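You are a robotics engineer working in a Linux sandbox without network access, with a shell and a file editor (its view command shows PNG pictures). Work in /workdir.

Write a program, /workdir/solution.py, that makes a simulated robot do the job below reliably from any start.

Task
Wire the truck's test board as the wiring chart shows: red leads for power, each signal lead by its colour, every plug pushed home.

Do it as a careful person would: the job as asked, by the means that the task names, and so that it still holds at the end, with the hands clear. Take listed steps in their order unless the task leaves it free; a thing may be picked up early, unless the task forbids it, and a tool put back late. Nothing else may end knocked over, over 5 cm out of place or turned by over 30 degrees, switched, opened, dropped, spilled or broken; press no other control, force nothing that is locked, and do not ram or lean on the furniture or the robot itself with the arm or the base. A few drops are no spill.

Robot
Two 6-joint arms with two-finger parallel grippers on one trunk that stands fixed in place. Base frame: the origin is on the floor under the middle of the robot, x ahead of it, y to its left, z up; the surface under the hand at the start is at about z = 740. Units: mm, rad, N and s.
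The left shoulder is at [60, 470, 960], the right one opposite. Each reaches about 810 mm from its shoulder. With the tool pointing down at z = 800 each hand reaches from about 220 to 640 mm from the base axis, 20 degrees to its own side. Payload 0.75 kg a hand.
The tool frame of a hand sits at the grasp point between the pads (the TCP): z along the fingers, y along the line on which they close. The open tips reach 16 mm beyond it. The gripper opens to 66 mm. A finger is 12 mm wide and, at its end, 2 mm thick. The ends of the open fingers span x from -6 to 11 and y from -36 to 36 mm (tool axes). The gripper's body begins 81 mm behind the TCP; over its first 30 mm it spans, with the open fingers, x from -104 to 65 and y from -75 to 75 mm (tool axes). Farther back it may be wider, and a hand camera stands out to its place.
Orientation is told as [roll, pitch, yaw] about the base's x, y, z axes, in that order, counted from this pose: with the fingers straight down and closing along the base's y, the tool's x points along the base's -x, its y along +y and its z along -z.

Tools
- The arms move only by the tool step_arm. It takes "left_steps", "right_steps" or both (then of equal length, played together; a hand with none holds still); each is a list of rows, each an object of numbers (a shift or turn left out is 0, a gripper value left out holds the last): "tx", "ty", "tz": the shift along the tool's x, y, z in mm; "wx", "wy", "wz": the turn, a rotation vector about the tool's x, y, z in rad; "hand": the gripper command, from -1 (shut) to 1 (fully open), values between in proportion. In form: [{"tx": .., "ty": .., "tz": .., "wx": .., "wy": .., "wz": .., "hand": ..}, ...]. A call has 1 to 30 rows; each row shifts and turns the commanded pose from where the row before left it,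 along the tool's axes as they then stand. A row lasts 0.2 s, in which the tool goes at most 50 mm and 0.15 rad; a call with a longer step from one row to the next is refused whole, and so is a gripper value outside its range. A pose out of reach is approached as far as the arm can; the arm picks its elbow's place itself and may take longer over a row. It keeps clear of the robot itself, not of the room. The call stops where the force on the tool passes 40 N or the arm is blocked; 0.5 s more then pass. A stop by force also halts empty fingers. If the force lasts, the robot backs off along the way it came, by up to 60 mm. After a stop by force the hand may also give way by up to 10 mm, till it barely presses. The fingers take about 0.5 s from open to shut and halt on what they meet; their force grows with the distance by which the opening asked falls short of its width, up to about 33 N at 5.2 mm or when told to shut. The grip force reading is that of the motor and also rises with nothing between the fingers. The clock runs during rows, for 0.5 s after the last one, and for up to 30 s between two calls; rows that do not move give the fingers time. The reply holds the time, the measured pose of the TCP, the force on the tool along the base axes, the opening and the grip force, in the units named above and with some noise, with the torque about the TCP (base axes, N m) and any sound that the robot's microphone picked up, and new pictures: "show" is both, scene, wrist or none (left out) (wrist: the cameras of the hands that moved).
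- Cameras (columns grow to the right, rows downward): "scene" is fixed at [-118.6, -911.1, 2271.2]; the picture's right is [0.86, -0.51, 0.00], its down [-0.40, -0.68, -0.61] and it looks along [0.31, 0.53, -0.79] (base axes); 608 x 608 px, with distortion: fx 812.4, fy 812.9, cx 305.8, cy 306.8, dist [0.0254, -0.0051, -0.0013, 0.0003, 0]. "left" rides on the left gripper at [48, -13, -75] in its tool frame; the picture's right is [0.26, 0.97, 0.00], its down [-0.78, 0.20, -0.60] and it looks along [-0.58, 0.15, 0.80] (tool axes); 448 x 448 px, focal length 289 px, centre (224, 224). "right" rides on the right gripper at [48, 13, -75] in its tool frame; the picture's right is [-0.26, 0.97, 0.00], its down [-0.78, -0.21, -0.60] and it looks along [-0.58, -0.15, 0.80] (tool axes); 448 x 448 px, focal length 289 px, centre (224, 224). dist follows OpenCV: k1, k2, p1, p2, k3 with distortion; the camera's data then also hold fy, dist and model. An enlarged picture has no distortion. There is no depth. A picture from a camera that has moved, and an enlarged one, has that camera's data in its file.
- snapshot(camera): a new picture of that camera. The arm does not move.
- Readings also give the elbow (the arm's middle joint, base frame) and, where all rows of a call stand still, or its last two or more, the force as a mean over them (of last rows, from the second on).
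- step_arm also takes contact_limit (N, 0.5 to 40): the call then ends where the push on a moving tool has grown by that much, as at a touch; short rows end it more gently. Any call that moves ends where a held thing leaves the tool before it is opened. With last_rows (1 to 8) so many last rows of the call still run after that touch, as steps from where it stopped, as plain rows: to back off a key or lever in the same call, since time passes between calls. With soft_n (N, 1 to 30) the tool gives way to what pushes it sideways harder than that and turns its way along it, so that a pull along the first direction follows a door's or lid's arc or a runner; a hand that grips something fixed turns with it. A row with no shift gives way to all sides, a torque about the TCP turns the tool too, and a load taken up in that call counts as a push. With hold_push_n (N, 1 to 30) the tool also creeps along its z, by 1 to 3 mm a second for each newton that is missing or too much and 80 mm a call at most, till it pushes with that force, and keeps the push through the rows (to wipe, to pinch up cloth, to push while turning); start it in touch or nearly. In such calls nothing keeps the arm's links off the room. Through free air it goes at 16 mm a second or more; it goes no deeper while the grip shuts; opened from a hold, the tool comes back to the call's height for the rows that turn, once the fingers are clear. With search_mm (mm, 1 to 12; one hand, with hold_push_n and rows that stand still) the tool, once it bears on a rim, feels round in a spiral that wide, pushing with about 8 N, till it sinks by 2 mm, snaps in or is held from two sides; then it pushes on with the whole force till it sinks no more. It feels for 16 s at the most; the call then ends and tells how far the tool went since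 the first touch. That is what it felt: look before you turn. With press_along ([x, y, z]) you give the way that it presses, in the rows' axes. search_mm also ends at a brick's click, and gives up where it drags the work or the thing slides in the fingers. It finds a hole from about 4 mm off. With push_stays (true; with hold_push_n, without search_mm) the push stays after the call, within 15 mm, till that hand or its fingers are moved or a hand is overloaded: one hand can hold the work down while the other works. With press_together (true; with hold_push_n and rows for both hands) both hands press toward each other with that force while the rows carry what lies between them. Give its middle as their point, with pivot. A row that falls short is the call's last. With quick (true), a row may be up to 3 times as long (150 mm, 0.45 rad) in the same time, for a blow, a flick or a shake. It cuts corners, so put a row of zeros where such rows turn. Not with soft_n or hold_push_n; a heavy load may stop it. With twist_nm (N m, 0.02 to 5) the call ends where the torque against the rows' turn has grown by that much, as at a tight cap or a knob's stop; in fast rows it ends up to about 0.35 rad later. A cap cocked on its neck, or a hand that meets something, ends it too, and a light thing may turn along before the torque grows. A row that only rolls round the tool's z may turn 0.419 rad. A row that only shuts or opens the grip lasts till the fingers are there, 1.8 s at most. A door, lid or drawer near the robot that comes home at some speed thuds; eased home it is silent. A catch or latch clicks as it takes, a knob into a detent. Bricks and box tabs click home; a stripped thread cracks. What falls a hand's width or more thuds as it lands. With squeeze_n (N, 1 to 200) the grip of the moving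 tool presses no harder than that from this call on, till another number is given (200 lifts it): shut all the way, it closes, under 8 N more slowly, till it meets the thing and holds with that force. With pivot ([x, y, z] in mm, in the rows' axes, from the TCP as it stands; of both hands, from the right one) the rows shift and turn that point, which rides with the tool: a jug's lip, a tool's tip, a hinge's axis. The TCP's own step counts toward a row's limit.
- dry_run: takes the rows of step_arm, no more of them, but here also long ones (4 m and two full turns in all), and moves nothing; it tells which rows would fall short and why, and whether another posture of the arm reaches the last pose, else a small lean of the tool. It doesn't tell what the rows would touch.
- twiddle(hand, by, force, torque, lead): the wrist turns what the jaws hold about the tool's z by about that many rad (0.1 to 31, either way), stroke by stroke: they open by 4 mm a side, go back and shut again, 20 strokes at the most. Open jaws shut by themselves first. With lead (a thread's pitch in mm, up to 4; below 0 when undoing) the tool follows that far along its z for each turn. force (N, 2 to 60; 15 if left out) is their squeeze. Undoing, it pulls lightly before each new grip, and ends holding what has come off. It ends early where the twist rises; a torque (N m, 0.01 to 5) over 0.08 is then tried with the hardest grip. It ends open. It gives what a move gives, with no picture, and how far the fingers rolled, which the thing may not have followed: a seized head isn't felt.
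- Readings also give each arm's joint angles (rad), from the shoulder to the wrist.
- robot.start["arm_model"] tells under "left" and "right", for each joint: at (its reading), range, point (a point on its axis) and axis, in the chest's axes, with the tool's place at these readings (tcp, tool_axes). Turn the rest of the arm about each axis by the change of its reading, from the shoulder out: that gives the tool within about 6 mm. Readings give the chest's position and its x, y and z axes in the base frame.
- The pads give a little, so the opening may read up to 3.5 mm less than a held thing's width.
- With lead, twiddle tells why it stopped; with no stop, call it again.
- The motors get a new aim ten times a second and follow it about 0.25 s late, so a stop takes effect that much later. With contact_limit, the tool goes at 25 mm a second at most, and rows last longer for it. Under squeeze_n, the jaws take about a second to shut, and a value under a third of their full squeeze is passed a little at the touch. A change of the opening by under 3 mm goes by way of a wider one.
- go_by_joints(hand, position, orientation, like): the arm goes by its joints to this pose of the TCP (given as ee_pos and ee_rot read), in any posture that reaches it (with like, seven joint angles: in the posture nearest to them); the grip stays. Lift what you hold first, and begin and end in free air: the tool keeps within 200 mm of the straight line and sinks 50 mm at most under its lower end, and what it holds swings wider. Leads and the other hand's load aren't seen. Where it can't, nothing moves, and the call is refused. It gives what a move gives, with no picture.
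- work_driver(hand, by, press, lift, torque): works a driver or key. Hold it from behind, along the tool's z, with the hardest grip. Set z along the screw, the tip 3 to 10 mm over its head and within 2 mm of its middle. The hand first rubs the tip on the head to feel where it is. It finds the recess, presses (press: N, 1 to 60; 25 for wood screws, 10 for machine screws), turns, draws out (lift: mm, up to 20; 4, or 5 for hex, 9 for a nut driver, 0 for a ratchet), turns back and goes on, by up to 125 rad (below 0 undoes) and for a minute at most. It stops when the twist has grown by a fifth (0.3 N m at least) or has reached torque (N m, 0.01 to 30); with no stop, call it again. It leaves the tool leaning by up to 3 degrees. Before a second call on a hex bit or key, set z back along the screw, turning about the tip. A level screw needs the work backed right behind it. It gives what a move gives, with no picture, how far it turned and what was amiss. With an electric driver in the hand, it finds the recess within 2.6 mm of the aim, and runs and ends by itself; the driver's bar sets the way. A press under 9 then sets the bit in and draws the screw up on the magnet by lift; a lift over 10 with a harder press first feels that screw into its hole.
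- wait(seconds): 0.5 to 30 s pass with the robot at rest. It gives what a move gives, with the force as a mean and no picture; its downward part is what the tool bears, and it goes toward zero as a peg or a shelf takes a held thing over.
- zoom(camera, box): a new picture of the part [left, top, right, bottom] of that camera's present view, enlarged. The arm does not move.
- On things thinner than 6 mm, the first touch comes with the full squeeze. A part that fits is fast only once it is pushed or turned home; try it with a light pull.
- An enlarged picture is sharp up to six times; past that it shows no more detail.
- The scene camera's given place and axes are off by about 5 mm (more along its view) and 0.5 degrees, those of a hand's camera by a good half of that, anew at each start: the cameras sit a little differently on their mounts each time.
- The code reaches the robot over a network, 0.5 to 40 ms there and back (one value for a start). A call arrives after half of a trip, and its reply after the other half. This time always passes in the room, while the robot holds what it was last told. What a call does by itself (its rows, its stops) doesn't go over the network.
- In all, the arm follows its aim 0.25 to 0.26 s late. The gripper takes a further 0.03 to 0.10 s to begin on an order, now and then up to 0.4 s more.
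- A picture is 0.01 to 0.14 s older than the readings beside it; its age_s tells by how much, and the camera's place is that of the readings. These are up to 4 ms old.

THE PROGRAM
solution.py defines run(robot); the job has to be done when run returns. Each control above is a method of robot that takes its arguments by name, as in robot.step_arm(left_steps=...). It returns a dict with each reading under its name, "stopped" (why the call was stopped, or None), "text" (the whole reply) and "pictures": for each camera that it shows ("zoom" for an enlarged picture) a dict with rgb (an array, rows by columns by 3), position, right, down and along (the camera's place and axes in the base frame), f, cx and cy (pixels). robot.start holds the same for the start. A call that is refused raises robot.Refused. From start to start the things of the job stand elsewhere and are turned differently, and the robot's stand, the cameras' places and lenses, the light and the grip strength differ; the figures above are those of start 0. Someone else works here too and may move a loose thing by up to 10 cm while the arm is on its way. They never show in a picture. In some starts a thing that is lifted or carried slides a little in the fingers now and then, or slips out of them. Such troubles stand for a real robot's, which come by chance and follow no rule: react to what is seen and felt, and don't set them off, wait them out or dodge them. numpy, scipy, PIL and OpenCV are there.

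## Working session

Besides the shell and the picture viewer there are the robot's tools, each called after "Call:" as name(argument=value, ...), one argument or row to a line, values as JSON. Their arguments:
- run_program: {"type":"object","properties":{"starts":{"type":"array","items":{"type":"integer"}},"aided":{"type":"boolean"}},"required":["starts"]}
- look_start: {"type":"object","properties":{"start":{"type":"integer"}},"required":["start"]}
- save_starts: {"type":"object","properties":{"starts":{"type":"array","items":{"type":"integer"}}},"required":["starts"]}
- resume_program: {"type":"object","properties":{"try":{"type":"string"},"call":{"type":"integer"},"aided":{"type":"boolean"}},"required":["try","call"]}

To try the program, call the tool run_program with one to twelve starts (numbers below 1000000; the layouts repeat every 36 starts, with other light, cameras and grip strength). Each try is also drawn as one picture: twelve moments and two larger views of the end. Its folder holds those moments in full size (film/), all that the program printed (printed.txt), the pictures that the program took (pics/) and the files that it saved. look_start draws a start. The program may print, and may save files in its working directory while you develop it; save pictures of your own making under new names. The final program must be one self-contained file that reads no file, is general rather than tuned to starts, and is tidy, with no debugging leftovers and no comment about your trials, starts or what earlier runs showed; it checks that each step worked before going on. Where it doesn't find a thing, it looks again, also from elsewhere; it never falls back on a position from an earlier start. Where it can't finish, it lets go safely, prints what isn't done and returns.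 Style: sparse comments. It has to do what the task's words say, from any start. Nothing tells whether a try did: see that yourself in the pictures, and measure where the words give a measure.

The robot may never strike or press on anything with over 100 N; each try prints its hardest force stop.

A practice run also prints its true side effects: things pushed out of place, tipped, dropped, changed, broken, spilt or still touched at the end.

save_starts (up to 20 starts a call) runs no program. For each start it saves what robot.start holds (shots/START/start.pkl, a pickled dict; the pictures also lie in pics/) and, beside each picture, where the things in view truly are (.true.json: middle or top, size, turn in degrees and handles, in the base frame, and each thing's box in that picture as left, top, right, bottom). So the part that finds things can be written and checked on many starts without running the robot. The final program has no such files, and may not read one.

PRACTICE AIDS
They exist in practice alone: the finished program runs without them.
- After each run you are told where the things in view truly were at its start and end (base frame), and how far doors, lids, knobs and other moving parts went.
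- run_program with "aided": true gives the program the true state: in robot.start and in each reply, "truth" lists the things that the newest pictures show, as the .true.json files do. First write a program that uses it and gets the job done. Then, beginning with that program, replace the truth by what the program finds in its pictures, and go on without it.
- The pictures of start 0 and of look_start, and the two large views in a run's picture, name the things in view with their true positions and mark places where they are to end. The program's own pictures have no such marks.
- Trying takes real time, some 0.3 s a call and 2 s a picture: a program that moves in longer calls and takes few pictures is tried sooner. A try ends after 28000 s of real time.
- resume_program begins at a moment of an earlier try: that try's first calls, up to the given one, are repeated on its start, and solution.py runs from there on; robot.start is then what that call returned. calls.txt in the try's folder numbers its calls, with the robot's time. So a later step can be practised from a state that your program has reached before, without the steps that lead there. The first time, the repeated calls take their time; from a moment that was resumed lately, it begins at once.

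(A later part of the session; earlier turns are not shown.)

```bash
cd /workdir; cat dev/p4_job.py
```

```text
# ---------------------------------------------------------------- the job

class Hold:
    """A plug in the fingers; `held` is its pose in the tool's frame."""

    def __init__(self, plan, plug, held):
        self.arm, self.grasp, self.slant, self.socket, self.held = plan.arm, plan.grasp, plan.slant, plug.socket, held
        self.colour, self.shape, self.full = plug.colour, plug.shape, plug.shape.tip - plug.shape.shoulder

    def hand(self, depth, off=(0, 0, 0)):
        """The hand's pose with the plug's tip so deep in the socket."""
        R = self.held[:3, :3]
        unrolled = R @ turn(X * np.arctan2(R[1, 2], R[1, 1])) if self.shape is SIGNAL else R
        plug = shifted(seat(self.shape, self.socket, depth, self.slant), off)
        return plug @ inverse(pose(unrolled, self.held[:3, 3]))

    def tip(self):
        return apply(self.arm.tool() @ self.held, self.shape.tip * X) - socket_y(self.socket) * Y

    def refit(self, view):
        """Measures the plug anew, since it may have slid or tipped in the fingers."""
        tool = view.cam @ inverse(self.arm.mount)
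        guess = tool @ self.held
        M, share = seek_plug(view, self.colour, guess, (1.5, 0.5, 1.5, 0.15, 0.08, 0.02), (5, 0, 4, 0, 0.25, 0))
        dump(view, 'held', plugs=[(self.colour, M)], guess=guess)  #D
        change = gap(inverse(tool) @ M, self.held)  #D
        note(' held %.2f' % share, (inverse(tool) @ M)[:3, 3], change[:3], np.degrees(change[3:]), self.arm.width)  #D
        if share > 0.45:
            self.held = inverse(tool) @ M

    def sight(self, view, socket=None):
        view.cover(apply(view.cam @ inverse(self.arm.mount) @ self.held, np.vstack(self.shape.solids)))
        return self.arm.calibration.sight(view, socket)

    def face(self, first):
        """Looks at plug and socket, from a little aside so that the hole shows between the fingers."""
        arm = self.arm
        for more, lower in ((0, 0), (-2, 3), (2, 1.5)):
            eye, aside = (self.hand(-12) @ arm.mount)[:3, 3], 0.4 * abs(arm.mount[1, 3]) - 0.6 + more
            off = (0, -arm.side * aside, min(12 * eye[2] / (-12 - eye[0]) - 7, 0) - lower)
            done = arm.go(self.hand(-17, off), self.hand(-12, off), speed=12, exact=True)
            if not done or not self.shape.fills(arm.width):
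                note(' DROPPED', arm.width)  #D
                return False
            if first or lower:
                self.sight(arm.look())
            view = arm.look_at(seat(self.shape, self.socket, 2)[:3, 3], 190)
            self.refit(view)
            if self.sight(view, self.socket):
                break
            note(' NOHOLE')  #D
        note(' front', self.tip(), 'crowd %.1f' % crowding(self.hand(self.full), self.shape.width))  #D
        return crowding(self.hand(self.full), self.shape.width) + arm.strain(self.hand(0)) < np.inf

    def line_up(self, off):
        """Brings the tip just before the hole, with every joint already moving the way that it will go on."""
        arm = self.arm
        near, inside = (arm.joints_for(self.hand(depth, off)) for depth in (-4, 2))
        run_up = near - np.where(inside > near, 0.008, -0.008)
        for k in range(3):
            done = arm.go(self.hand(-8, off), run_up, near, self.hand(-2.5, off), speed=6, exact=True, again=k > 0)
            note(' pre', self.tip() - off)  #D
            miss = np.linalg.norm((self.tip() - off)[1:])
            if not done or not 0.7 + 0.3 * k < miss < 8:
                break
        return done and miss < 8

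    def push(self, off):
        """Pushes ever harder unless the tip glances off; tells whether the plug snapped home."""
        arm, point, entry = self.arm, apply(self.held, self.shape.tip * X), None
        arm.heard = arm.heard.replace('snap', '')
        for force in (0, 5, 9, 12, 15, 18, 21):
            depth, *across = self.tip() - off
            inside = depth > self.full / 3.8
            if np.linalg.norm(across) > (5 if inside else 3) or depth > self.full + 4:
                break
            if force > self.shape.entry and not inside:
                break
            done = arm.press(self.hand(max(depth, 0) + 2, off), point, force * X)
            note(' push' if force else ' try', force, self.tip(), arm.force, arm.heard)  #D
            if entry is None and self.tip()[0] > 2.5:
                entry = np.clip(self.tip() * (0, 1, 1), -2, 2)
            if 'snap' in arm.heard:
                arm.press(self.hand(self.full + 1, off), point, 13 * X)
                arm.bias += 0.4 * ((off if entry is None else entry) - arm.bias)
                note(' firm', self.tip(), arm.force, np.degrees(gap(arm.tool(), self.hand(self.full))[3:]), 'bias', arm.bias)  #D
                return True
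            if not done:
                break
        return False

    def insert(self, socket):
        """Carries the plug to its socket and tries the hole where it is seen, then round about.

        The search begins against the way that the tip has strayed.
        """
        arm, self.socket = self.arm, socket
        if not arm.go(raised(arm.tool()), raised(self.hand(-30)), self.hand(-22), speed=35):
            return False
        stray = np.zeros(3)
        for k, quarters in enumerate((0, 0, 0, 1, -1, 2)):
            off = arm.bias - 1.4 * (k > 1) * turn(X * quarters * np.pi / 2) @ unit(stray)
            if not self.face(k == 0) or not self.line_up(off):
                note(' ODD')  #D
                return False
            if self.push(off):
                return True
            stray += (self.tip() - off) * (0, 1, 1) * (k < 2)
            dump(arm.look_at(seat(self.shape, self.socket, 0)[:3, 3], 190), 'stuck', plugs=[(self.colour, arm.tool() @ self.held)])  #D
            arm.relax()
            arm.go(shifted(arm.tool(), -(self.tip()[0] + 14) * X), speed=8)
        return False

    def lay_down(self, place):
        arm, hand = self.arm, place @ self.grasp
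        hand = shifted(hand, np.clip(place[2, 3] - (hand @ self.held)[2, 3], 1.5, 8) * Z)
        if arm.width > 0.5:
            arm.go(shifted(arm.tool(), -15 * X * (apply(arm.tool(), TIPS)[0] > -45)), speed=10)
            if arm.go(raised(arm.tool()), raised(hand), shifted(hand, 12 * Z), speed=35, exact=True):
                arm.go(hand, speed=6)
        arm.let_go(self.shape.width + 10)


class Job:
    def __init__(self, robot):
        self.calibration = Calibration()
        self.arms = [Arm(robot, name, self.calibration) for name in ('left', 'right')]
        self.planner = Planner(self.arms)
        self.home, self.chart = self.planner.home, self.planner.chart
        self.tried, self.parked, self.proud = set(), set(), set()
        self.pushed = collections.Counter()

    def park(self, arm):
        aside = hand_at(np.array([-240, arm.side * 400, 230]), 0, 0)
        if arm not in self.parked and arm.rise(aside, opening=OPENING):
            self.parked.add(arm)
        return arm in self.parked

    def make_room(self, arm):
        if not all(self.park(other) for other in self.arms if other is not arm):
            raise Stuck('An arm is held fast.')
        self.parked.discard(arm)

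    # -- looking

    def find_board(self):
        for arm in self.arms:
            arm.mount, arm.blur = study_fingers(arm.look([60, 100, 388, 428]))
            note('blur %.2f' % arm.blur)  #D
        for x, y, lean in ((-170, 150, 0.25), (-120, 200, 0.25), (-230, 120, 0.3)):
            seen = []
            for arm in self.arms:
                arm.go(hand_at(np.array([x, arm.side * y, 210]), -0.26 * arm.side, lean), exact=True)
                view = arm.look()
                seen.append(self.calibration.sight(view) and self.calibration.sight(arm.look([112, 112, 336, 336])))
                table = patch((-210, -10), view.cam[1, 3] + np.array([-200, 200]), 4) + TABLE * Z
                white = np.nanmedian(sample(view.masked(view.rgb), view.project(table)), 0)
                arm.cast = white / white.mean()
            if all(seen):
                return
        raise Stuck('The board was not found.')

    def overlook(self, y):
        """Takes a hand to where its camera sees the table around y from high above."""
        options = []
        for arm, lower, aside in itertools.product(self.arms, (0, 25, 50), (0, 25, 50)):
            hand = hand_at(np.array([-320 + lower / 2, y + arm.side * aside, 345 - lower]), -0.26 * arm.side, 0.12)
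            options.append((arm.strain(hand) + (lower + abs(aside - 25)) / 20 + 2 * (arm in self.parked), arm, hand))
        _, arm, hand = min(options, key=lambda option: option[0])
        self.make_room(arm)
        arm.rise(hand, opening=OPENING, rest=1)
        return arm

    def survey(self, y):
        """Charts the table around y."""
        y = np.clip(y, -355, 355)
        arm = self.overlook(y)
        views = [arm.look([left, 0, left + 244, 244]) for left in ((0, 204) if y > 0 else (204, 0))]
        seen = [view for view in views if self.calibration.sight(view)]
        for view in views:
            view.cam = (seen or views)[-1].cam
        self.chart.enter(*views)
        dump(views[0], 'survey', seen=len(seen), more=[pack(views[1])], home=list(self.home))  #D
        note('survey %.0f' % y, len(seen))  #D

    def refresh(self, ys):
        """Charts the table anew around these values of y."""
        ys, middles = np.sort(ys), []
        while len(ys):
            near, ys = ys[ys < ys[0] + 260], ys[ys >= ys[0] + 260]
            self.chart.erase(near[0] - 25, near[-1] + 25)
            middles.append((near[0] + near[-1]) / 2)
        for y in middles[::-1 if self.arms[1] in self.parked else 1]:
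            self.survey(y)
        self.planner.take_stock()

    def inspect(self, first):
        """Looks at five sockets and notes which hold a plug, and which of those stand proud."""
        sockets, middle = self.tried & set(range(first, first + 5)), socket_y(first + 2)
        if not sockets:
            return
        view = self.overlook(middle).look_at(middle * Y, 130)
        seen = self.calibration.sight(view)
        dump(view, 'seats', plugs=[(COLOUR_AT[k], seat(shape_of(COLOUR_AT[k]), k)) for k in sockets], home=sockets)  #D
        for socket in sockets if seen else ():
            M, share = seating(view, COLOUR_AT[socket], socket)
            plug = self.home.pop(socket, None)
            self.proud.discard(socket)
            if share > (0.22 if plug else 0.55):
                known, plug = plug is not None, plug or Plug(COLOUR_AT[socket], M)
                plug.pose, plug.socket, self.home[socket] = M, socket, plug
                if not known or M[0, 3] < -plug.shape.shoulder - (0.9 if plug.shape is POWER else 0.4):
                    note('CREPT', socket, known)  #D
                    self.proud.add(socket)
            elif plug:  #D
                note('EMPTY', socket)  #D

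    def sweep(self, offset=0):
        """Goes over the whole board and table; tells whether nothing was left to do."""
        for first in (15, 10, 5, 0)[::-1 if self.arms[1] in self.parked else 1]:
            self.inspect(first)
        proud = sorted(socket for socket in self.proud if self.pushed[socket] < 2)
        for socket in proud:
            self.push_home(socket)
        if len(self.home) < len(COLOUR_AT):
            for y in (-350, -120, 120, 350)[::-1 if self.arms[1] in self.parked else 1]:
                self.survey(y + offset)
        self.planner.take_stock()
        return not proud and len(self.home) == len(COLOUR_AT)

    # -- moving a lead by its cable

    def find_cable(self, arm, lead, step):
        """Finds a point of a cable again from close by."""
        view = arm.look()
        self.calibration.sight(view)
        place, across = lead.path[step], lead.along[step, ::-1] * [1, -1]
        chart, offsets = Chart(place, (40, 40), TABLE + 2).enter(view), np.arange(-12, 12.1, 0.5)
        shares = chart.share(cable_of(lead.colour), lead.path[step - 8:step + 9] + offsets[:, None, None] * across)
        shares = gaussian_filter1d(shares.mean(1), 2) - np.abs(offsets) / 50
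        dump(view, 'cable', plugs=[], path=lead.path)  #D
        note(' cable %.2f' % shares.max(), offsets[shares.argmax()])  #D
        return place + offsets[shares.argmax()] * across if shares.max() > 0.2 else None

    def shift(self, lead, pinch, spot):
        """Lifts a lead by its cable and lays it down on a spot."""
        arm, place = pinch.arm, lead.path[pinch.step]
        hand = reaching(arm, upright(place, 0, pinch.yaw))
        self.make_room(arm)
        if not arm.rise(shifted(hand, 100 * Z), shifted(hand, 50 * Z), opening=45, exact=True):
            return
        place = self.find_cable(arm, lead, pinch.step)
        if place is None:
            note(' GONE')  #D
            return
        tilt = hand[2, 1]
        hand = shifted(hand, np.r_[place - lead.path[pinch.step] + np.clip(15 * tilt, -3, 3) * hand[:2, 1], 0])
        arm.grip(15)
        arm.go(shifted(hand, 20 * Z), shifted(hand, (3 + 8 * abs(tilt)) * Z), speed=15, exact=True)
        for opening in (6, 0) if abs(tilt) > 0.1 else (0,):
            arm.touch_down()
            note(' down', apply(arm.tool(), TIPS) - np.r_[place, TABLE], arm.force, 'tilt %.2f' % tilt)  #D
            arm.grip(opening)
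        up, down = carriage(lead, pinch, spot)
        if arm.go(up[0], speed=8) and arm.width < 7:
            note(' pinched', arm.width)  #D
            if arm.go(*up[1:], speed=28) and arm.go(down[0], speed=30, rest=2):
                arm.go(*down[1:], speed=18)
            else:
                arm.go(upright(apply(arm.tool(), TIPS)[:2] - (40, 0), 30, pinch.yaw), speed=15)
            note(' laid', arm.width)  #D
        else:  #D
            note(' BAD PINCH', arm.width)  #D
        arm.let_go(15)

    # -- plugging in

    def locate(self, arm, plug):
        """Finds a plug again from close by; tells whether it still lies as planned."""
        view = arm.look()
        self.calibration.sight(view)
        found = [plug.pose]
        if plug.socket is None:
            chart = Chart(plug.pose[:2, 3], (65, 65), TABLE + plug.shape.rest).enter(view)
            found = [M for _, M in find_plugs(chart, plug.colour, 0.55) if np.linalg.norm((M - plug.pose)[:2, 3]) < 16]
        if not found:
            dump(view, 'gone', plugs=[(plug.colour, plug.pose)])  #D
            note(' GONE')  #D
            return False
        planned, plug.pose = plug.pose, fit_plug(view, plug.colour, found[0], (3, 3, 0.7, 0.15, 0.1, 0.2))[0]
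        dump(view, 'hover', plugs=[(plug.colour, plug.pose)])  #D
        note(' hover', plug.pose[:3, 3], np.degrees(turn_of(plug.pose[:3, :3])))  #D
        return abs(wrap(heading_of(planned) - heading_of(plug.pose))) < 0.5

    def seize(self, plug, plan):
        """Closes the fingers on a plug on the table or in its socket; returns the Hold, or None."""
        arm, grasp, shape = plan.arm, plan.grasp, plug.shape
        opening = shape.width + 10 + 16 * abs(plan.twist)

        def levelled(M):
            if plug.socket is not None:
                return seat(shape, plug.socket, apply(M, shape.tip * X)[0], plan.slant)
            level = lying(shape, *M[:2, 3], heading_of(M) + plan.twist)
            return shifted(level, np.clip(M[2, 3] - level[2, 3], -2, 4) * Z)

        self.make_room(arm)
        hover = backed(levelled(plug.pose) @ grasp, HOVER)
        if not arm.rise(raised(hover, 60), hover, opening=opening, exact=True) or not self.locate(arm, plug):
            return None
        arm.go(backed(levelled(plug.pose) @ grasp, 17), speed=12, exact=True)
        view = arm.look_at(plug.pose[:3, 3], 170)
        found, share = seek_plug(view, plug.colour, plug.pose, (2.5, 2.5, 2, 0.2, 0.1, 0.1), (5, 4, 0, 0, 0, 0))
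        dump(view, 'close', plugs=[(plug.colour, found)])  #D
        note(' close %.2f' % share, found[:3, 3], np.degrees(turn_of(found[:3, :3])))  #D
        for rise in (0, 4) if share > 0.3 or plug.socket is not None else ():
            hand = shifted(levelled(found) @ grasp, rise * Z)
            arm.go(hand, speed=5)
            note(' down', gap(arm.tool(), hand)[:3], arm.force)  #D
            held = inverse(arm.tool()) @ twisted(found, plan.twist)
            arm.grip(0)
            if shape.fills(arm.width):
                R = inverse(grasp)[:3, :3]
                R = turn(Y * turn_of(held[:3, :3] @ R.T)[1]) @ R @ turn(X * np.pi / 6 * (arm.width < 9.8))
                return Hold(plan, plug, pose(R, held[:3, 3] * [1, 0, 1]))
            note(' BAD GRIP', arm.width)  #D
            dump(arm.look(), 'badgrip')  #D
            arm.grip(opening)
        arm.let_go(opening)
        return None

    def pick(self, plug, plan):
        """Takes a plug off the table or out of its socket; returns the Hold, or None."""
        hold, arm = self.seize(plug, plan) if plan.arm else None, plan.arm
        if hold is None:
            self.planner.attempt(plug.pose[:2, 3])
            return None
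        if plug.socket is None:
            back = np.minimum(-12 * plug.pose[:2, 0], (-8 if plug.pose[0, 3] > -50 else 12, 12))
            arm.go(*[shifted(arm.tool(), np.r_[back, height]) for height in (5, 25)], speed=15)
        else:
            arm.go(shifted(arm.tool(), -35 * X), speed=8)
            self.home.pop(plug.socket)
            self.proud.discard(plug.socket)
            plug.socket = None
        hold.refit(arm.look_at((arm.tool() @ hold.held)[:3, 3], 190))
        if plug.shape.fills(arm.width):
            return hold
        note(' SLIPPED', arm.width)  #D
        self.planner.attempt(plug.pose[:2, 3])
        hold.lay_down(plug.pose if plug.pose[2, 3] < -15 else lying(plug.shape, -70, plug.pose[1, 3], 0))
        return None

    def plug_in(self, plug, socket):
        """Tells whether the plug went home; if it did not, it is left on the table."""
        planner, plan, shape = self.planner, self.planner.plan(plug.pose, socket), plug.shape
        note('PLAN', plug.colour, socket, plug.pose[:2, 3], '%.0f deg' % np.degrees(heading_of(plug.pose)), 'cost %.1f' % plan.cost, plan.arm and plan.arm.name, None if plan.arm is None else 'lean %.0f' % np.degrees(np.arccos(-plan.grasp[2, 2])), np.array(plan.slant) * 57, 'twist %.1f' % plan.twist)  #D
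        hold, arm = self.pick(plug, plan), plan.arm
        if hold is None:
            return False
        self.tried.add(socket)
        if hold.insert(socket):
            plug.pose, plug.socket, self.home[socket] = seat(shape, socket), socket, plug
            arm.let_go(shape.width + 16)
            dump(arm.look_at(plug.pose[:3, 3], 150), 'home', plugs=[(plug.colour, plug.pose)])  #D
            note('HOME', socket)  #D
            return True
        place = lying(shape, min(plug.pose[0, 3], -70), plug.pose[1, 3], heading_of(plug.pose))
        if arm.width > 2:
            planner.refusals.append((socket, plan.grasp))
            planner.attempt(place[:2, 3])
            arm.trail = Trail()
        hold.lay_down(place)
        return False

    def push_home(self, socket):
        note('PLAN push', socket)  #D
        self.pushed[socket] += 1
        hold = self.seize(self.home[socket], self.planner.ways_in(socket)[0])
        if hold:
            hold.push(np.zeros(3))
            hold.arm.let_go(hold.shape.width + 16)

    def rearrange(self, goal):
        """Lays the loose end of a half plugged lead better or, failing that, unplugs the other end."""
        planner, lead = self.planner, goal.lead
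        plan, place = goal.plug and planner.restless < 3 and planner.plan_move(goal.plug, goal) or (None, None)
        note('PLAN', 'move' if plan else 'unplug', lead.colour, lead.path[-1], plan and (place[:2, 3], heading_of(place)))  #D
        if plan:
            hold = self.pick(goal.plug, plan)
        else:
            place = lying(lead.shape, -90, socket_y(lead.socket), 0)
            hold = self.pick(lead.plugs[0], planner.ways_in(lead.socket)[0])
            if hold:
                planner.attempt(place[:2, 3])
                planner.attempt(place[:2, 3])
                planner.undone[lead.socket] += 1
                planner.restless = 0
        if hold:
            hold.lay_down(place)
        return place[1, 3]

    def advance(self, goal):
        """Takes the next step toward a goal; returns the values of y around which things may have moved."""
        planner = self.planner
        planner.idle += 1
        if not goal.movers:
            if self.plug_in(goal.plug, goal.socket):
                planner.idle = planner.restless = 0
            return np.r_[goal.lead.line[:, 1], socket_y(goal.socket)]
        lead = min(goal.movers,
                   key=lambda mover: (len(mover.riders & goal.movers), mover is goal.lead, mover.line[:, 0].mean()))
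        planner.restless += lead is goal.lead
        if lead.socket is not None:
            return np.r_[lead.line[:, 1], self.rearrange(goal)]
        pinch, spot = planner.plan_shift(lead, goal) or (None, lead.path[-1])
        note('PLAN shift', lead.colour, lead.path[-1], 'for', goal.lead.colour, goal.socket, len(goal.movers), pinch and (pinch.arm.name, int(pinch.step)), 'to', spot)  #D
        planner.attempt(lead.path[pinch.step if pinch else 0])
        if pinch:
            self.shift(lead, pinch, spot)
        return np.r_[lead.line[:, 1], spot[1] - 30, spot[1] + 30, spot[1] - 160 * np.sin(spot[-1]) * bool(pinch)]

    def wire(self):
        self.sweep()
        searches = 0
        for _ in range(140):
            goal = self.planner.choose()
            dump_state(self.planner, goal)  #D
            if goal is None or self.planner.idle > 24:
                searches += 1
                if self.sweep(30 * (searches % 3 - 1)) or searches > 4:
                    return
                continue
            moved = self.advance(goal)
            self.arms[0].robot.save()  #D
            if any('pop' in arm.heard for arm in self.arms):
                self.arms[0].heard = self.arms[1].heard = ''
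                self.sweep()
            elif len(self.home) < len(COLOUR_AT):
                self.refresh(moved)
            else:
                self.planner.take_stock()


class Stuck(Exception):
    pass


def run(robot):
    cv2.setNumThreads(1)
    robot = Rec(robot)  #D
    job = Job(robot)
    robot.job = job  #D
    try:
        job.find_board()
        job.wire()
    except (Stuck, robot.Refused) as trouble:
        print(trouble)
    for arm in job.arms:
        job.park(arm)
    for colour, a, b in WIRING:
        if {a, b} - set(job.home) or {a, b} & job.proud:
            print(f'Not done: the {cable_of(colour)} lead between sockets {a + 1} and {b + 1}, counted from the left.')
    robot.save(True)  #D
```

```bash
cd /workdir; cat dev/p2_plugs.py
```

```text
# ---------------------------------------------------------------- plugs

def ring(x, radius, count=12):
    angles = np.arange(count) * 2 * np.pi / count
    return np.c_[np.full(count, x), radius * np.cos(angles), radius * np.sin(angles)]


def block(back, front, y, z, bevel=0.4):
    corners = [(back, y - bevel, z - bevel), (back + bevel, y, z - bevel), (back + bevel, y - bevel, z),
               (front, y - bevel, z - bevel), (front - bevel, y, z - bevel), (front - bevel, y - bevel, z)]
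    return np.array([(a, b * s, c * t) for a, b, c in corners for s in (1, -1) for t in (1, -1)])


class Shape:
    """A plug in its own frame: the origin is the middle of the body and x points into the socket.

    `entry` is the push (N) by which its tip is surely in a hole that it has met.
    """

    def __init__(self, body, nose, sleeve_radius, width, grips, entry):
        self.shoulder, self.tip = body[:, 0].max(), nose[:, 0].max()
        self.tail, self.rest = -self.shoulder - 9, body[:, 2].max()
        sleeve = np.vstack([ring(-self.shoulder, sleeve_radius), ring(self.tail, sleeve_radius)])
        self.solids, self.width, self.grips, self.entry = [body, nose, sleeve], width, grips, entry

    def fills(self, opening):
        """Tells whether the shut fingers read as they do with the plug squarely between them."""
        return self.grips[0] < opening < self.grips[1]


POWER = Shape(block(-10, 10, 7.87, 4.27), block(8, 18, 5.9, 2.8), 3.1, 16.0, (13.9, 16.0), 15)
SIGNAL = Shape(np.vstack([ring(-11, 5.1, 6), ring(-10.1, 6, 6), ring(10.1, 6, 6), ring(11, 5.1, 6)]),
               np.vstack([ring(11, 1.8), ring(23.3, 1.8), ring(24.5, 1.25), ring(25, 0.4)]), 2.7, 10.4, (8.4, 11.3), 9)

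# For each colour: where it lies in the plane of hues, and the mix of channels in which it stands out.
HUES = {'yellow': (0.24, 0.71), 'red': (0.70, 0.37), 'orange': (0.48, 0.53), 'green': (-0.57, 0.06),
        'blue': (-0.25, -0.62), 'purple': (0.33, -0.41)}
DARK = (-0.33, -0.34, -0.33)
MIXES = {'yellow': (0, 1, -1), 'orange': (0.6, 0.2, -0.8), 'green': (-1.5, 2, -0.5), 'blue': (-0.7, -0.3, 1),
         'purple': (0.8, -1.8, 1), 'black': DARK}


def shape_of(colour):
    return POWER if colour == 'yellow' else SIGNAL


def plug_outline(view, shape, M, spacing):
    """Points on a plug's outline (in its own frame), their outward normals in the picture and their parts."""
    flats = [view.project(apply(M, solid)) for solid in shape.solids]
    hulls = [cv2.convexHull(uv.astype(np.float32), returnPoints=False)[:, 0] for uv in flats]
    sides = [unit(uv[np.roll(hull, -1)] - uv[hull])[:, ::-1] * [1, -1] for uv, hull in zip(flats, hulls)]
    from_behind = apply(inverse(M), view.cam[:3, 3])[0] < -shape.shoulder
    points, normals, parts = [], [], []
    for k, (solid, uv, hull) in enumerate(zip(shape.solids, flats, hulls)):
        ends = np.roll(hull, -1)
        reach = np.r_[0, np.cumsum(np.linalg.norm(uv[ends] - uv[hull], axis=1))]
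        along = np.arange(spacing / 2, reach[-1], spacing)
        edge = np.searchsorted(reach, along) - 1
        share = ((along - reach[edge]) / np.diff(reach)[edge])[:, None]
        at = solid[hull[edge]] * (1 - share) + solid[ends[edge]] * share
        here = view.project(apply(M, at))
        keep = (at[:, 0] > shape.tail + 0.1) & (apply(M, at)[:, 0] < -0.5)
        for other in range(3):
            if other != k and not (k == 2 and from_behind):
                outside = np.einsum('nij,ij->ni', here[:, None] - flats[other][hulls[other]], sides[other])
                keep &= outside.max(1) > 0.3 * spacing
        if k == 2:
            keep &= at[:, 0] < -shape.shoulder - 0.1
        if k != 1 or shape is POWER:
            points.append(at[keep])
            normals.append(sides[k][edge[keep]])
            parts.append(np.full(keep.sum(), k))
    return np.vstack(points), np.vstack(normals), np.concatenate(parts)


def fit_plug(view, colour, start, spread, reaches=(3.0, 2.0, 1.2, 0.7, 0.5)):
    """Fits a plug to its outline. `spread` is the doubt about `start`, along and about its own axes.

    Returns the pose and the share of the outline in sight that fits.
    """
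    shape, M = shape_of(colour), start
    frame = np.kron(np.eye(2), start[:3, :3])
    prior = frame @ np.diag(1 / np.array(spread, float) ** 2) @ frame.T
    images = view.mixed(MIXES[colour]), view.mixed(DARK)
    scale = view.f / max(apply(inverse(view.cam), M[:3, 3])[2], 30.0)
    blur = max(0.8, 0.15 * scale)
    share = 0.0
    for reach in reaches:
        points, normals, parts = plug_outline(view, shape, M, max(0.8 * scale, 1.5))
        if len(points) < 8:
            return M, 0.0
        points = apply(M, points)
        offsets = np.arange(-reach * scale - 2 * blur, reach * scale + 2 * blur, blur / 2)
        spots = view.project(points)[:, None] + normals[:, None] * offsets[:, None]
        profile = np.where(parts[:, None] == 2, sample(images[1], spots), sample(images[0], spots))
        response = -gaussian_filter1d(profile, 2, order=1, mode='nearest') * 5
        middle = np.isfinite(response[:, len(offsets) // 2])
        place, height = strongest(np.nan_to_num(response) * np.exp(-0.5 * (offsets / offsets[0]) ** 2), offsets)
        seen = middle & (height > 0.07)
        pull = np.einsum('ni,nij->nj', normals, view.motion(points))
        J = np.hstack([pull, np.cross(points - M[:3, 3], pull)])[seen]
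        noise = np.hypot(0.3 * reach * scale, 0.3)
        step, _, misfit = robust_fit(J, place[seen], noise, gap(start, M), prior)
        M = nudge(M, step)
        share = np.sum(misfit < 1.5) / (middle.sum() + 5)
    return M, share


def seek_plug(view, colour, guess, spread, strides):
    """Fits a plug; where the fit is poor, it starts anew from a stride away along and about the plug's axes."""
    M, share = fit_plug(view, colour, guess, spread)
    if share < (0.45 if colour == 'black' else 0.72):
        spread = np.maximum(spread, 0.6 * np.array(strides))
        for step in itertools.product(*[sorted({-stride, 0, stride}) for stride in strides]):
            other, value = fit_plug(view, colour, guess @ pose(turn(step[3:]), step[:3]), spread, (2.5, 1.5, 0.8, 0.5))
            M, share = (other, value) if value > max(share + 0.1, 0.5) else (M, share)
    return M, share


def colour_maps(even):
    """How much each pixel of a white-balanced picture is of each lead's colour, from 0 to 1."""
    r, g, b = np.moveaxis(even, -1, 0)
    top = np.maximum(even.max(-1), 0.25)
    u, v = (r - g) / top, ((r + g) / 2 - b) / top
    strength, hue = np.hypot(u, v), np.arctan2(v, u)
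    maps = {}
    for name, (hue_u, hue_v) in HUES.items():
        width = 0.2 if name in ('yellow', 'orange', 'red') else 0.4
        near = np.clip(2 - 2 * np.abs(wrap(hue - np.arctan2(hue_v, hue_u))) / width / 1.2, 0, 1)
        maps[name] = near * np.clip((strength / np.hypot(hue_u, hue_v) - 0.35) / 0.3, 0, 1)
    maps['black'] = np.clip((0.55 - top) / 0.15, 0, 1) * np.clip((0.4 - strength) / 0.15, 0, 1)
    return maps


def patch(xs, ys, step):
    return np.array(list(itertools.product(*[np.arange(low, high + 0.1, step) for low, high in (xs, ys)], [0])))


class Chart:
    """Pictures laid flat on a level, at one point a millimetre, and their colour maps."""

    def __init__(self, middle, half, level):
        xs, ys = (np.arange(m - h, m + h) for m, h in zip(middle, half))
        self.grid = np.stack(np.meshgrid(xs, ys, [level], indexing='ij'), -1)[:, :, 0]
        self.even, self.eyes = np.full((2,) + self.grid.shape, np.nan, np.float32)

    def enter(self, *views):
        """Takes over what the views show near their middle, and farther out where nothing is charted."""
        for view in views:
            even = sample(view.masked(view.balanced()), view.project(self.grid))
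            central = np.abs(self.grid[..., 1] - view.cam[1, 3]) < 210
            shown = cv2.erode(np.uint8(np.isfinite(even[..., 0])), np.ones((5, 5))) > 0
            new = shown & (central | np.isnan(self.even[..., 0]))
            self.even[new], self.eyes[new] = even[new], view.cam[:3, 3]
        self.seen = np.isfinite(self.even[..., 0])
        self.maps = colour_maps(np.nan_to_num(self.even, nan=1.0))
        return self

    def erase(self, low, high):
        self.even[(self.grid[..., 1] > low) & (self.grid[..., 1] < high)] = np.nan

    def at(self, image, points):
        return sample(image, (points[..., :2] - self.grid[0, 0, :2])[..., ::-1])

    def share(self, colour, points):
        return np.nan_to_num(self.at(self.maps[colour], points))

    def taken(self, points):
        """How much of anything lies on the table at the points."""
        return np.max([self.share(colour, points) for colour in self.maps], 0) * on_table(points, 3)

    def near(self, points, radius):
        """Marks what lies within a radius of any of the points."""
        mask = np.zeros(self.seen.shape, np.uint8)
        for row, column in (points - self.grid[0, 0, :2]).astype(int).tolist():
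            cv2.circle(mask, (column, row), radius, 1, -1)
        return mask > 0

    def least(self, image, points):
        return np.nan_to_num(self.at(image, points)).min(-1)

    def charted(self, points):
        """Where points above the chart's level appear on it."""
        eyes = self.at(self.eyes, points)
        shift = (points - eyes) * (self.grid[0, 0, 2] - points[:, 2:]) / (points - eyes)[:, 2:]
        return (points + np.nan_to_num(shift))[:, :2]


def distances(mask):
    """The distance from each point to what the mask marks."""
    return cv2.distanceTransform(np.uint8(~mask), cv2.DIST_L2, 3)


def on_table(points, margin):
    x, y = points[..., 0], points[..., 1]
    return (x < -8) & (x > TABLE_FRONT + margin) & (np.abs(y) < TABLE_SIDE - margin)


def cable_of(colour):
    return 'red' if colour == 'yellow' else colour


def find_plugs(chart, colour, least):
    """The plugs of a colour that lie on the table, as (score, pose), the best first. A clear one scores 1.5."""
    shape = shape_of(colour)
    own, dark = chart.maps[colour], chart.maps['black']
    cable = cv2.dilate(chart.maps[cable_of(colour)], np.ones((3, 3)))
    spots = np.argwhere((cv2.blur(own, (9, 9)) > 0.5) & on_table(chart.grid, 12 if colour == 'black' else 0))
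    if not len(spots):
        return []
    spots = spots[np.unique(spots // 2, axis=0, return_index=True)[1]]
    side, front, back = (6.5, 16, -9) if shape is POWER else (4, 10, -10)
    body = [(x, y * side) for x in np.linspace(back, min(front, 9), 7) for y in (-1, -0.4, 0.4, 1)]
    body += [(x, y) for x in np.arange(12, front + 1, 4) for y in (-4, 0, 4)]
    around = [(x, y * (side + 6)) for x in (-10, -5, 0, 5, 10) for y in (-1, 1)]
    around += [(x, y * side) for x in (back - 7, front + 7) for y in (-1.3, 1.3)]
    parts = [(own, body, 1.0), (own, around, -0.6), (dark, [(x, 0) for x in (-14, -16, -18)], 0.25),
             (cable, [(x, 0) for x in (-25, -28, -31, -34)], 0.3), (own, [(x, 0) for x in (27, 30, 33)], -0.1)]
    headings = np.arange(36) * np.pi / 18
    turns = np.array([turn(Z * heading)[:2, :2] for heading in headings])
    places, scores = chart.grid[tuple(spots.T)], 0
    for image, points, weight in parts:
        points = places[:, None, None, :2] + np.einsum('hij,nj->hni', turns, np.array(points, float))
        scores = scores + weight * np.nan_to_num(chart.at(image, points)).mean(2)
    scores[places[:, :1] - 26 * np.cos(headings) > -8] = 0
    best, found = scores.max(1), []
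    while best.max() > least + 0.15 * (colour == 'black'):
        k = best.argmax()
        M = pose(turn(Z * headings[scores[k].argmax()]), places[k])
        found.append((best[k], M))
        along, across, _ = apply(inverse(M), places).T
        best[(along > back - 17) & (along < front + 8) & (np.abs(across) < side + 5)] = 0
    return found


# ---------------------------------------------------------------- cables

LEAD = 308.0
STRIDE = 4.0


def cable_end(chart, plug):
    """Where a plug's cable leaves it and its heading there, as they appear on the chart."""
    near, far = chart.charted(apply(plug.pose, np.array([0, -10])[:, None] * X + plug.shape.tail * X))
    return np.r_[near, np.arctan2(*(far - near)[::-1])]


def resampled(path, count):
    reach = np.r_[0, np.cumsum(np.linalg.norm(np.diff(path, axis=0), axis=1))]
    return np.array([np.interp(np.linspace(0, reach[-1], count), reach, column) for column in path.T]).T


def follow_cable(chart, miss, start, ends):
    """The best smooth runs, as long as a lead, from one cable end to each of the others, as (cost, path).

    The run to its own end is the one that may stop anywhere.
    """
    bends = np.array([-0.34, -0.22, -0.12, -0.05, 0, 0.05, 0.12, 0.22, 0.34])
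    paths, heading, curve, cost = start[None, None, :2], start[2:], np.zeros(1), np.zeros(1)
    best = [(np.inf, None)] * len(ends)
    for length in np.arange(STRIDE, LEAD * 1.25, STRIDE):
        stiffness = 0.25 if length < 10 else 1.0
        cost = (cost[:, None] + stiffness * (10 * bends ** 2 + 25 * (bends - curve[:, None]) ** 2)).ravel()
        curve, heading = np.tile(bends, len(paths)), (heading[:, None] + bends).ravel()
        place = np.repeat(paths[:, -1], len(bends), 0) + STRIDE * np.c_[np.cos(heading), np.sin(heading)]
        cost += np.nan_to_num(chart.at(miss, place), nan=2.0)
        order = np.argsort(cost)[:4000]
        order = order[cost[order] < cost[order[0]] + 30]
        cells = np.c_[place[order] // 2, heading[order] // 0.16] @ [1e7, 1e3, 1]
        order = order[np.sort(np.unique(cells, return_index=True)[1])[:900]]
        paths = np.hstack([paths[order // len(bends)], place[order, None]])
        heading, curve, cost = heading[order], curve[order], cost[order]
        for k, end in enumerate(ends if length > LEAD * 0.75 else ()):
            total = cost * LEAD / length + ((length - LEAD) / 12) ** 2
            if (end != start).any():
                total += ((paths[:, -1] - end[:2]) ** 2).sum(1) / 9 + (wrap(heading - end[2] - np.pi) / 0.4) ** 2
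            if total.min() < best[k][0]:
                best[k] = total.min(), paths[total.argmin()]
    return best


def cable_misses(chart, colour):
    """For each point of the chart, how much speaks against a cable of this colour running through it."""
    own = np.minimum(cv2.GaussianBlur(chart.maps[colour], (0, 0), 1.0) / (0.8 if colour == 'red' else 0.6), 1)
    covered = np.max([image for name, image in chart.maps.items() if name != colour], 0)
    covered = np.maximum(cv2.dilate(covered, np.ones((3, 3))), ~chart.seen)
    return np.minimum(3.5 * (1 - own), 3.5 - 2.2 * covered).astype(np.float32)


def pairings(costs, left, single=40.0):
    """The cheapest way to pair up the numbers in `left`: its cost and its pairs."""
    @functools.cache
    def best(rest):
        if not rest:
            return 0.0, ()
        first, rest = rest[0], rest[1:]
        options = [(best(rest)[0] + single, best(rest)[1])]
        for k, other in enumerate(rest):
            cost, pairs = best(rest[:k] + rest[k + 1:])
            options.append((cost + costs[first, other], pairs + ((first, other),)))
        return min(options)

    return best(tuple(left))


class Plug:
    def __init__(self, colour, pose):
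        self.colour, self.shape, self.pose = colour, shape_of(colour), pose
        self.mate = self.socket = None
        self.clutter = 0
        self.score = 0  #D


class Lead:
    """A lead as charted. `path` runs a millimetre a step from its first plug, which is the plugged one if any."""

    def __init__(self, plugs, cost, path):
        if plugs[-1].socket is not None and len(plugs) == 2:
            plugs, path = plugs[::-1], path[::-1]
        self.plugs, self.cost, self.colour, self.shape = plugs, cost, plugs[0].colour, plugs[0].shape
        self.loose = [plug for plug in plugs if plug.socket is None]
        self.socket, self.riders = plugs[0].socket, set()
        self.path = gaussian_filter1d(resampled(path, int(LEAD) + 1), 2, axis=0, mode='nearest')
        self.line, self.along, self.middle = self.path, unit(np.gradient(self.path, axis=0)), self.path[int(LEAD) // 2]
        self.winding = np.sum(wrap(np.diff(np.arctan2(self.along[:, 1], self.along[:, 0]))))
        self.colours = [cable_of(self.colour)] * len(self.path)
        xs = np.arange(self.shape.tail, self.shape.shoulder + 4)
        for plug in self.loose:
            self.line = np.vstack([self.line, apply(plug.pose, xs[:, None] * X)[:, :2]])
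            self.colours += [self.colour if x > -self.shape.shoulder else 'black' for x in xs]
        self.marks = np.vstack([self.path[::10]] + [plug.pose[:2, 3] for plug in self.loose])

    def unbroken(self, chart, k, near):
        """How even the cable looks around a point, along the stretch that `near` marks."""
        steps = np.flatnonzero(near[:len(self.path)] & (np.abs(np.arange(len(self.path)) - k) < 12))
        along = self.along[steps, None]
        points = self.path[steps, None] + along[..., ::-1] * [1, -1] * np.array([-0.7, 0, 0.7])[:, None]
        change = chart.at(chart.even, points + 0.8 * along) - chart.at(chart.even, points - 0.8 * along)
        return -np.log(np.nansum(change ** 2) + 0.01)

    def lies_on(self, chart, other):
        """Above zero if this lead lies on the other where they cross, below zero if it lies under it."""
        apart = np.linalg.norm(self.line[:, None] - other.line, axis=2)
        nearest, votes = apart.min(1), 0.0
        for i in np.flatnonzero((nearest < 0.8) & (nearest == minimum_filter1d(nearest, 25))):
            j = apart[i].argmin()
            if self.colours[i] != other.colours[j]:
                spot = self.line[max(i - 1, 0):i + 2]
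                votes += np.mean(chart.share(self.colours[i], spot) - chart.share(other.colours[j], spot))
            else:
                votes += np.tanh(self.unbroken(chart, i, nearest < 3) - other.unbroken(chart, j, apart.min(0) < 3))
        return votes


def find_leads(chart, plugs):
    """Joins plugs of one colour into leads, by the run of the cables and by what was known before."""
    miss, ends = cable_misses(chart, cable_of(plugs[0].colour)), np.array([cable_end(chart, plug) for plug in plugs])
    runs = [follow_cable(chart, miss, end, ends) for end in ends]
    traced = np.array([[cost for cost, _ in row] for row in runs])
    costs = np.minimum(traced, 90)
    costs = 0.7 * np.minimum(costs, costs.T) + 0.3 * np.maximum(costs, costs.T)
    for (i, a), (j, b) in itertools.permutations(enumerate(plugs), 2):
        along, across, _ = apply(inverse(a.pose), b.pose[:3, 3])
        loose = (a.socket is None) + (b.socket is None)
        abreast = loose == 2 and abs(along) < 8 and 34 < abs(across) < 50 and a.pose[:3, 0] @ b.pose[:3, 0] > 0.96
        parted = loose == 1 and a.mate not in plugs and b.mate not in plugs
        costs[i, j] -= 25 * (a.mate is b or a.shape is SIGNAL) + 15 * parted + 10 * abreast
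        costs[i, j] += 100 * (not loose or np.hypot(along, across) > LEAD + 50)
    leads, single = [], set(range(len(plugs)))
    for i, j in pairings(costs, range(len(plugs)))[1]:
        i, j = (i, j) if traced[i, j] < traced[j, i] else (j, i)
        plugs[i].mate, plugs[j].mate = plugs[j], plugs[i]
        leads.append(Lead([plugs[i], plugs[j]], *runs[i][j]))
        single -= {i, j}
    return leads + [Lead([plugs[i]], *runs[i][i]) for i in single]
```

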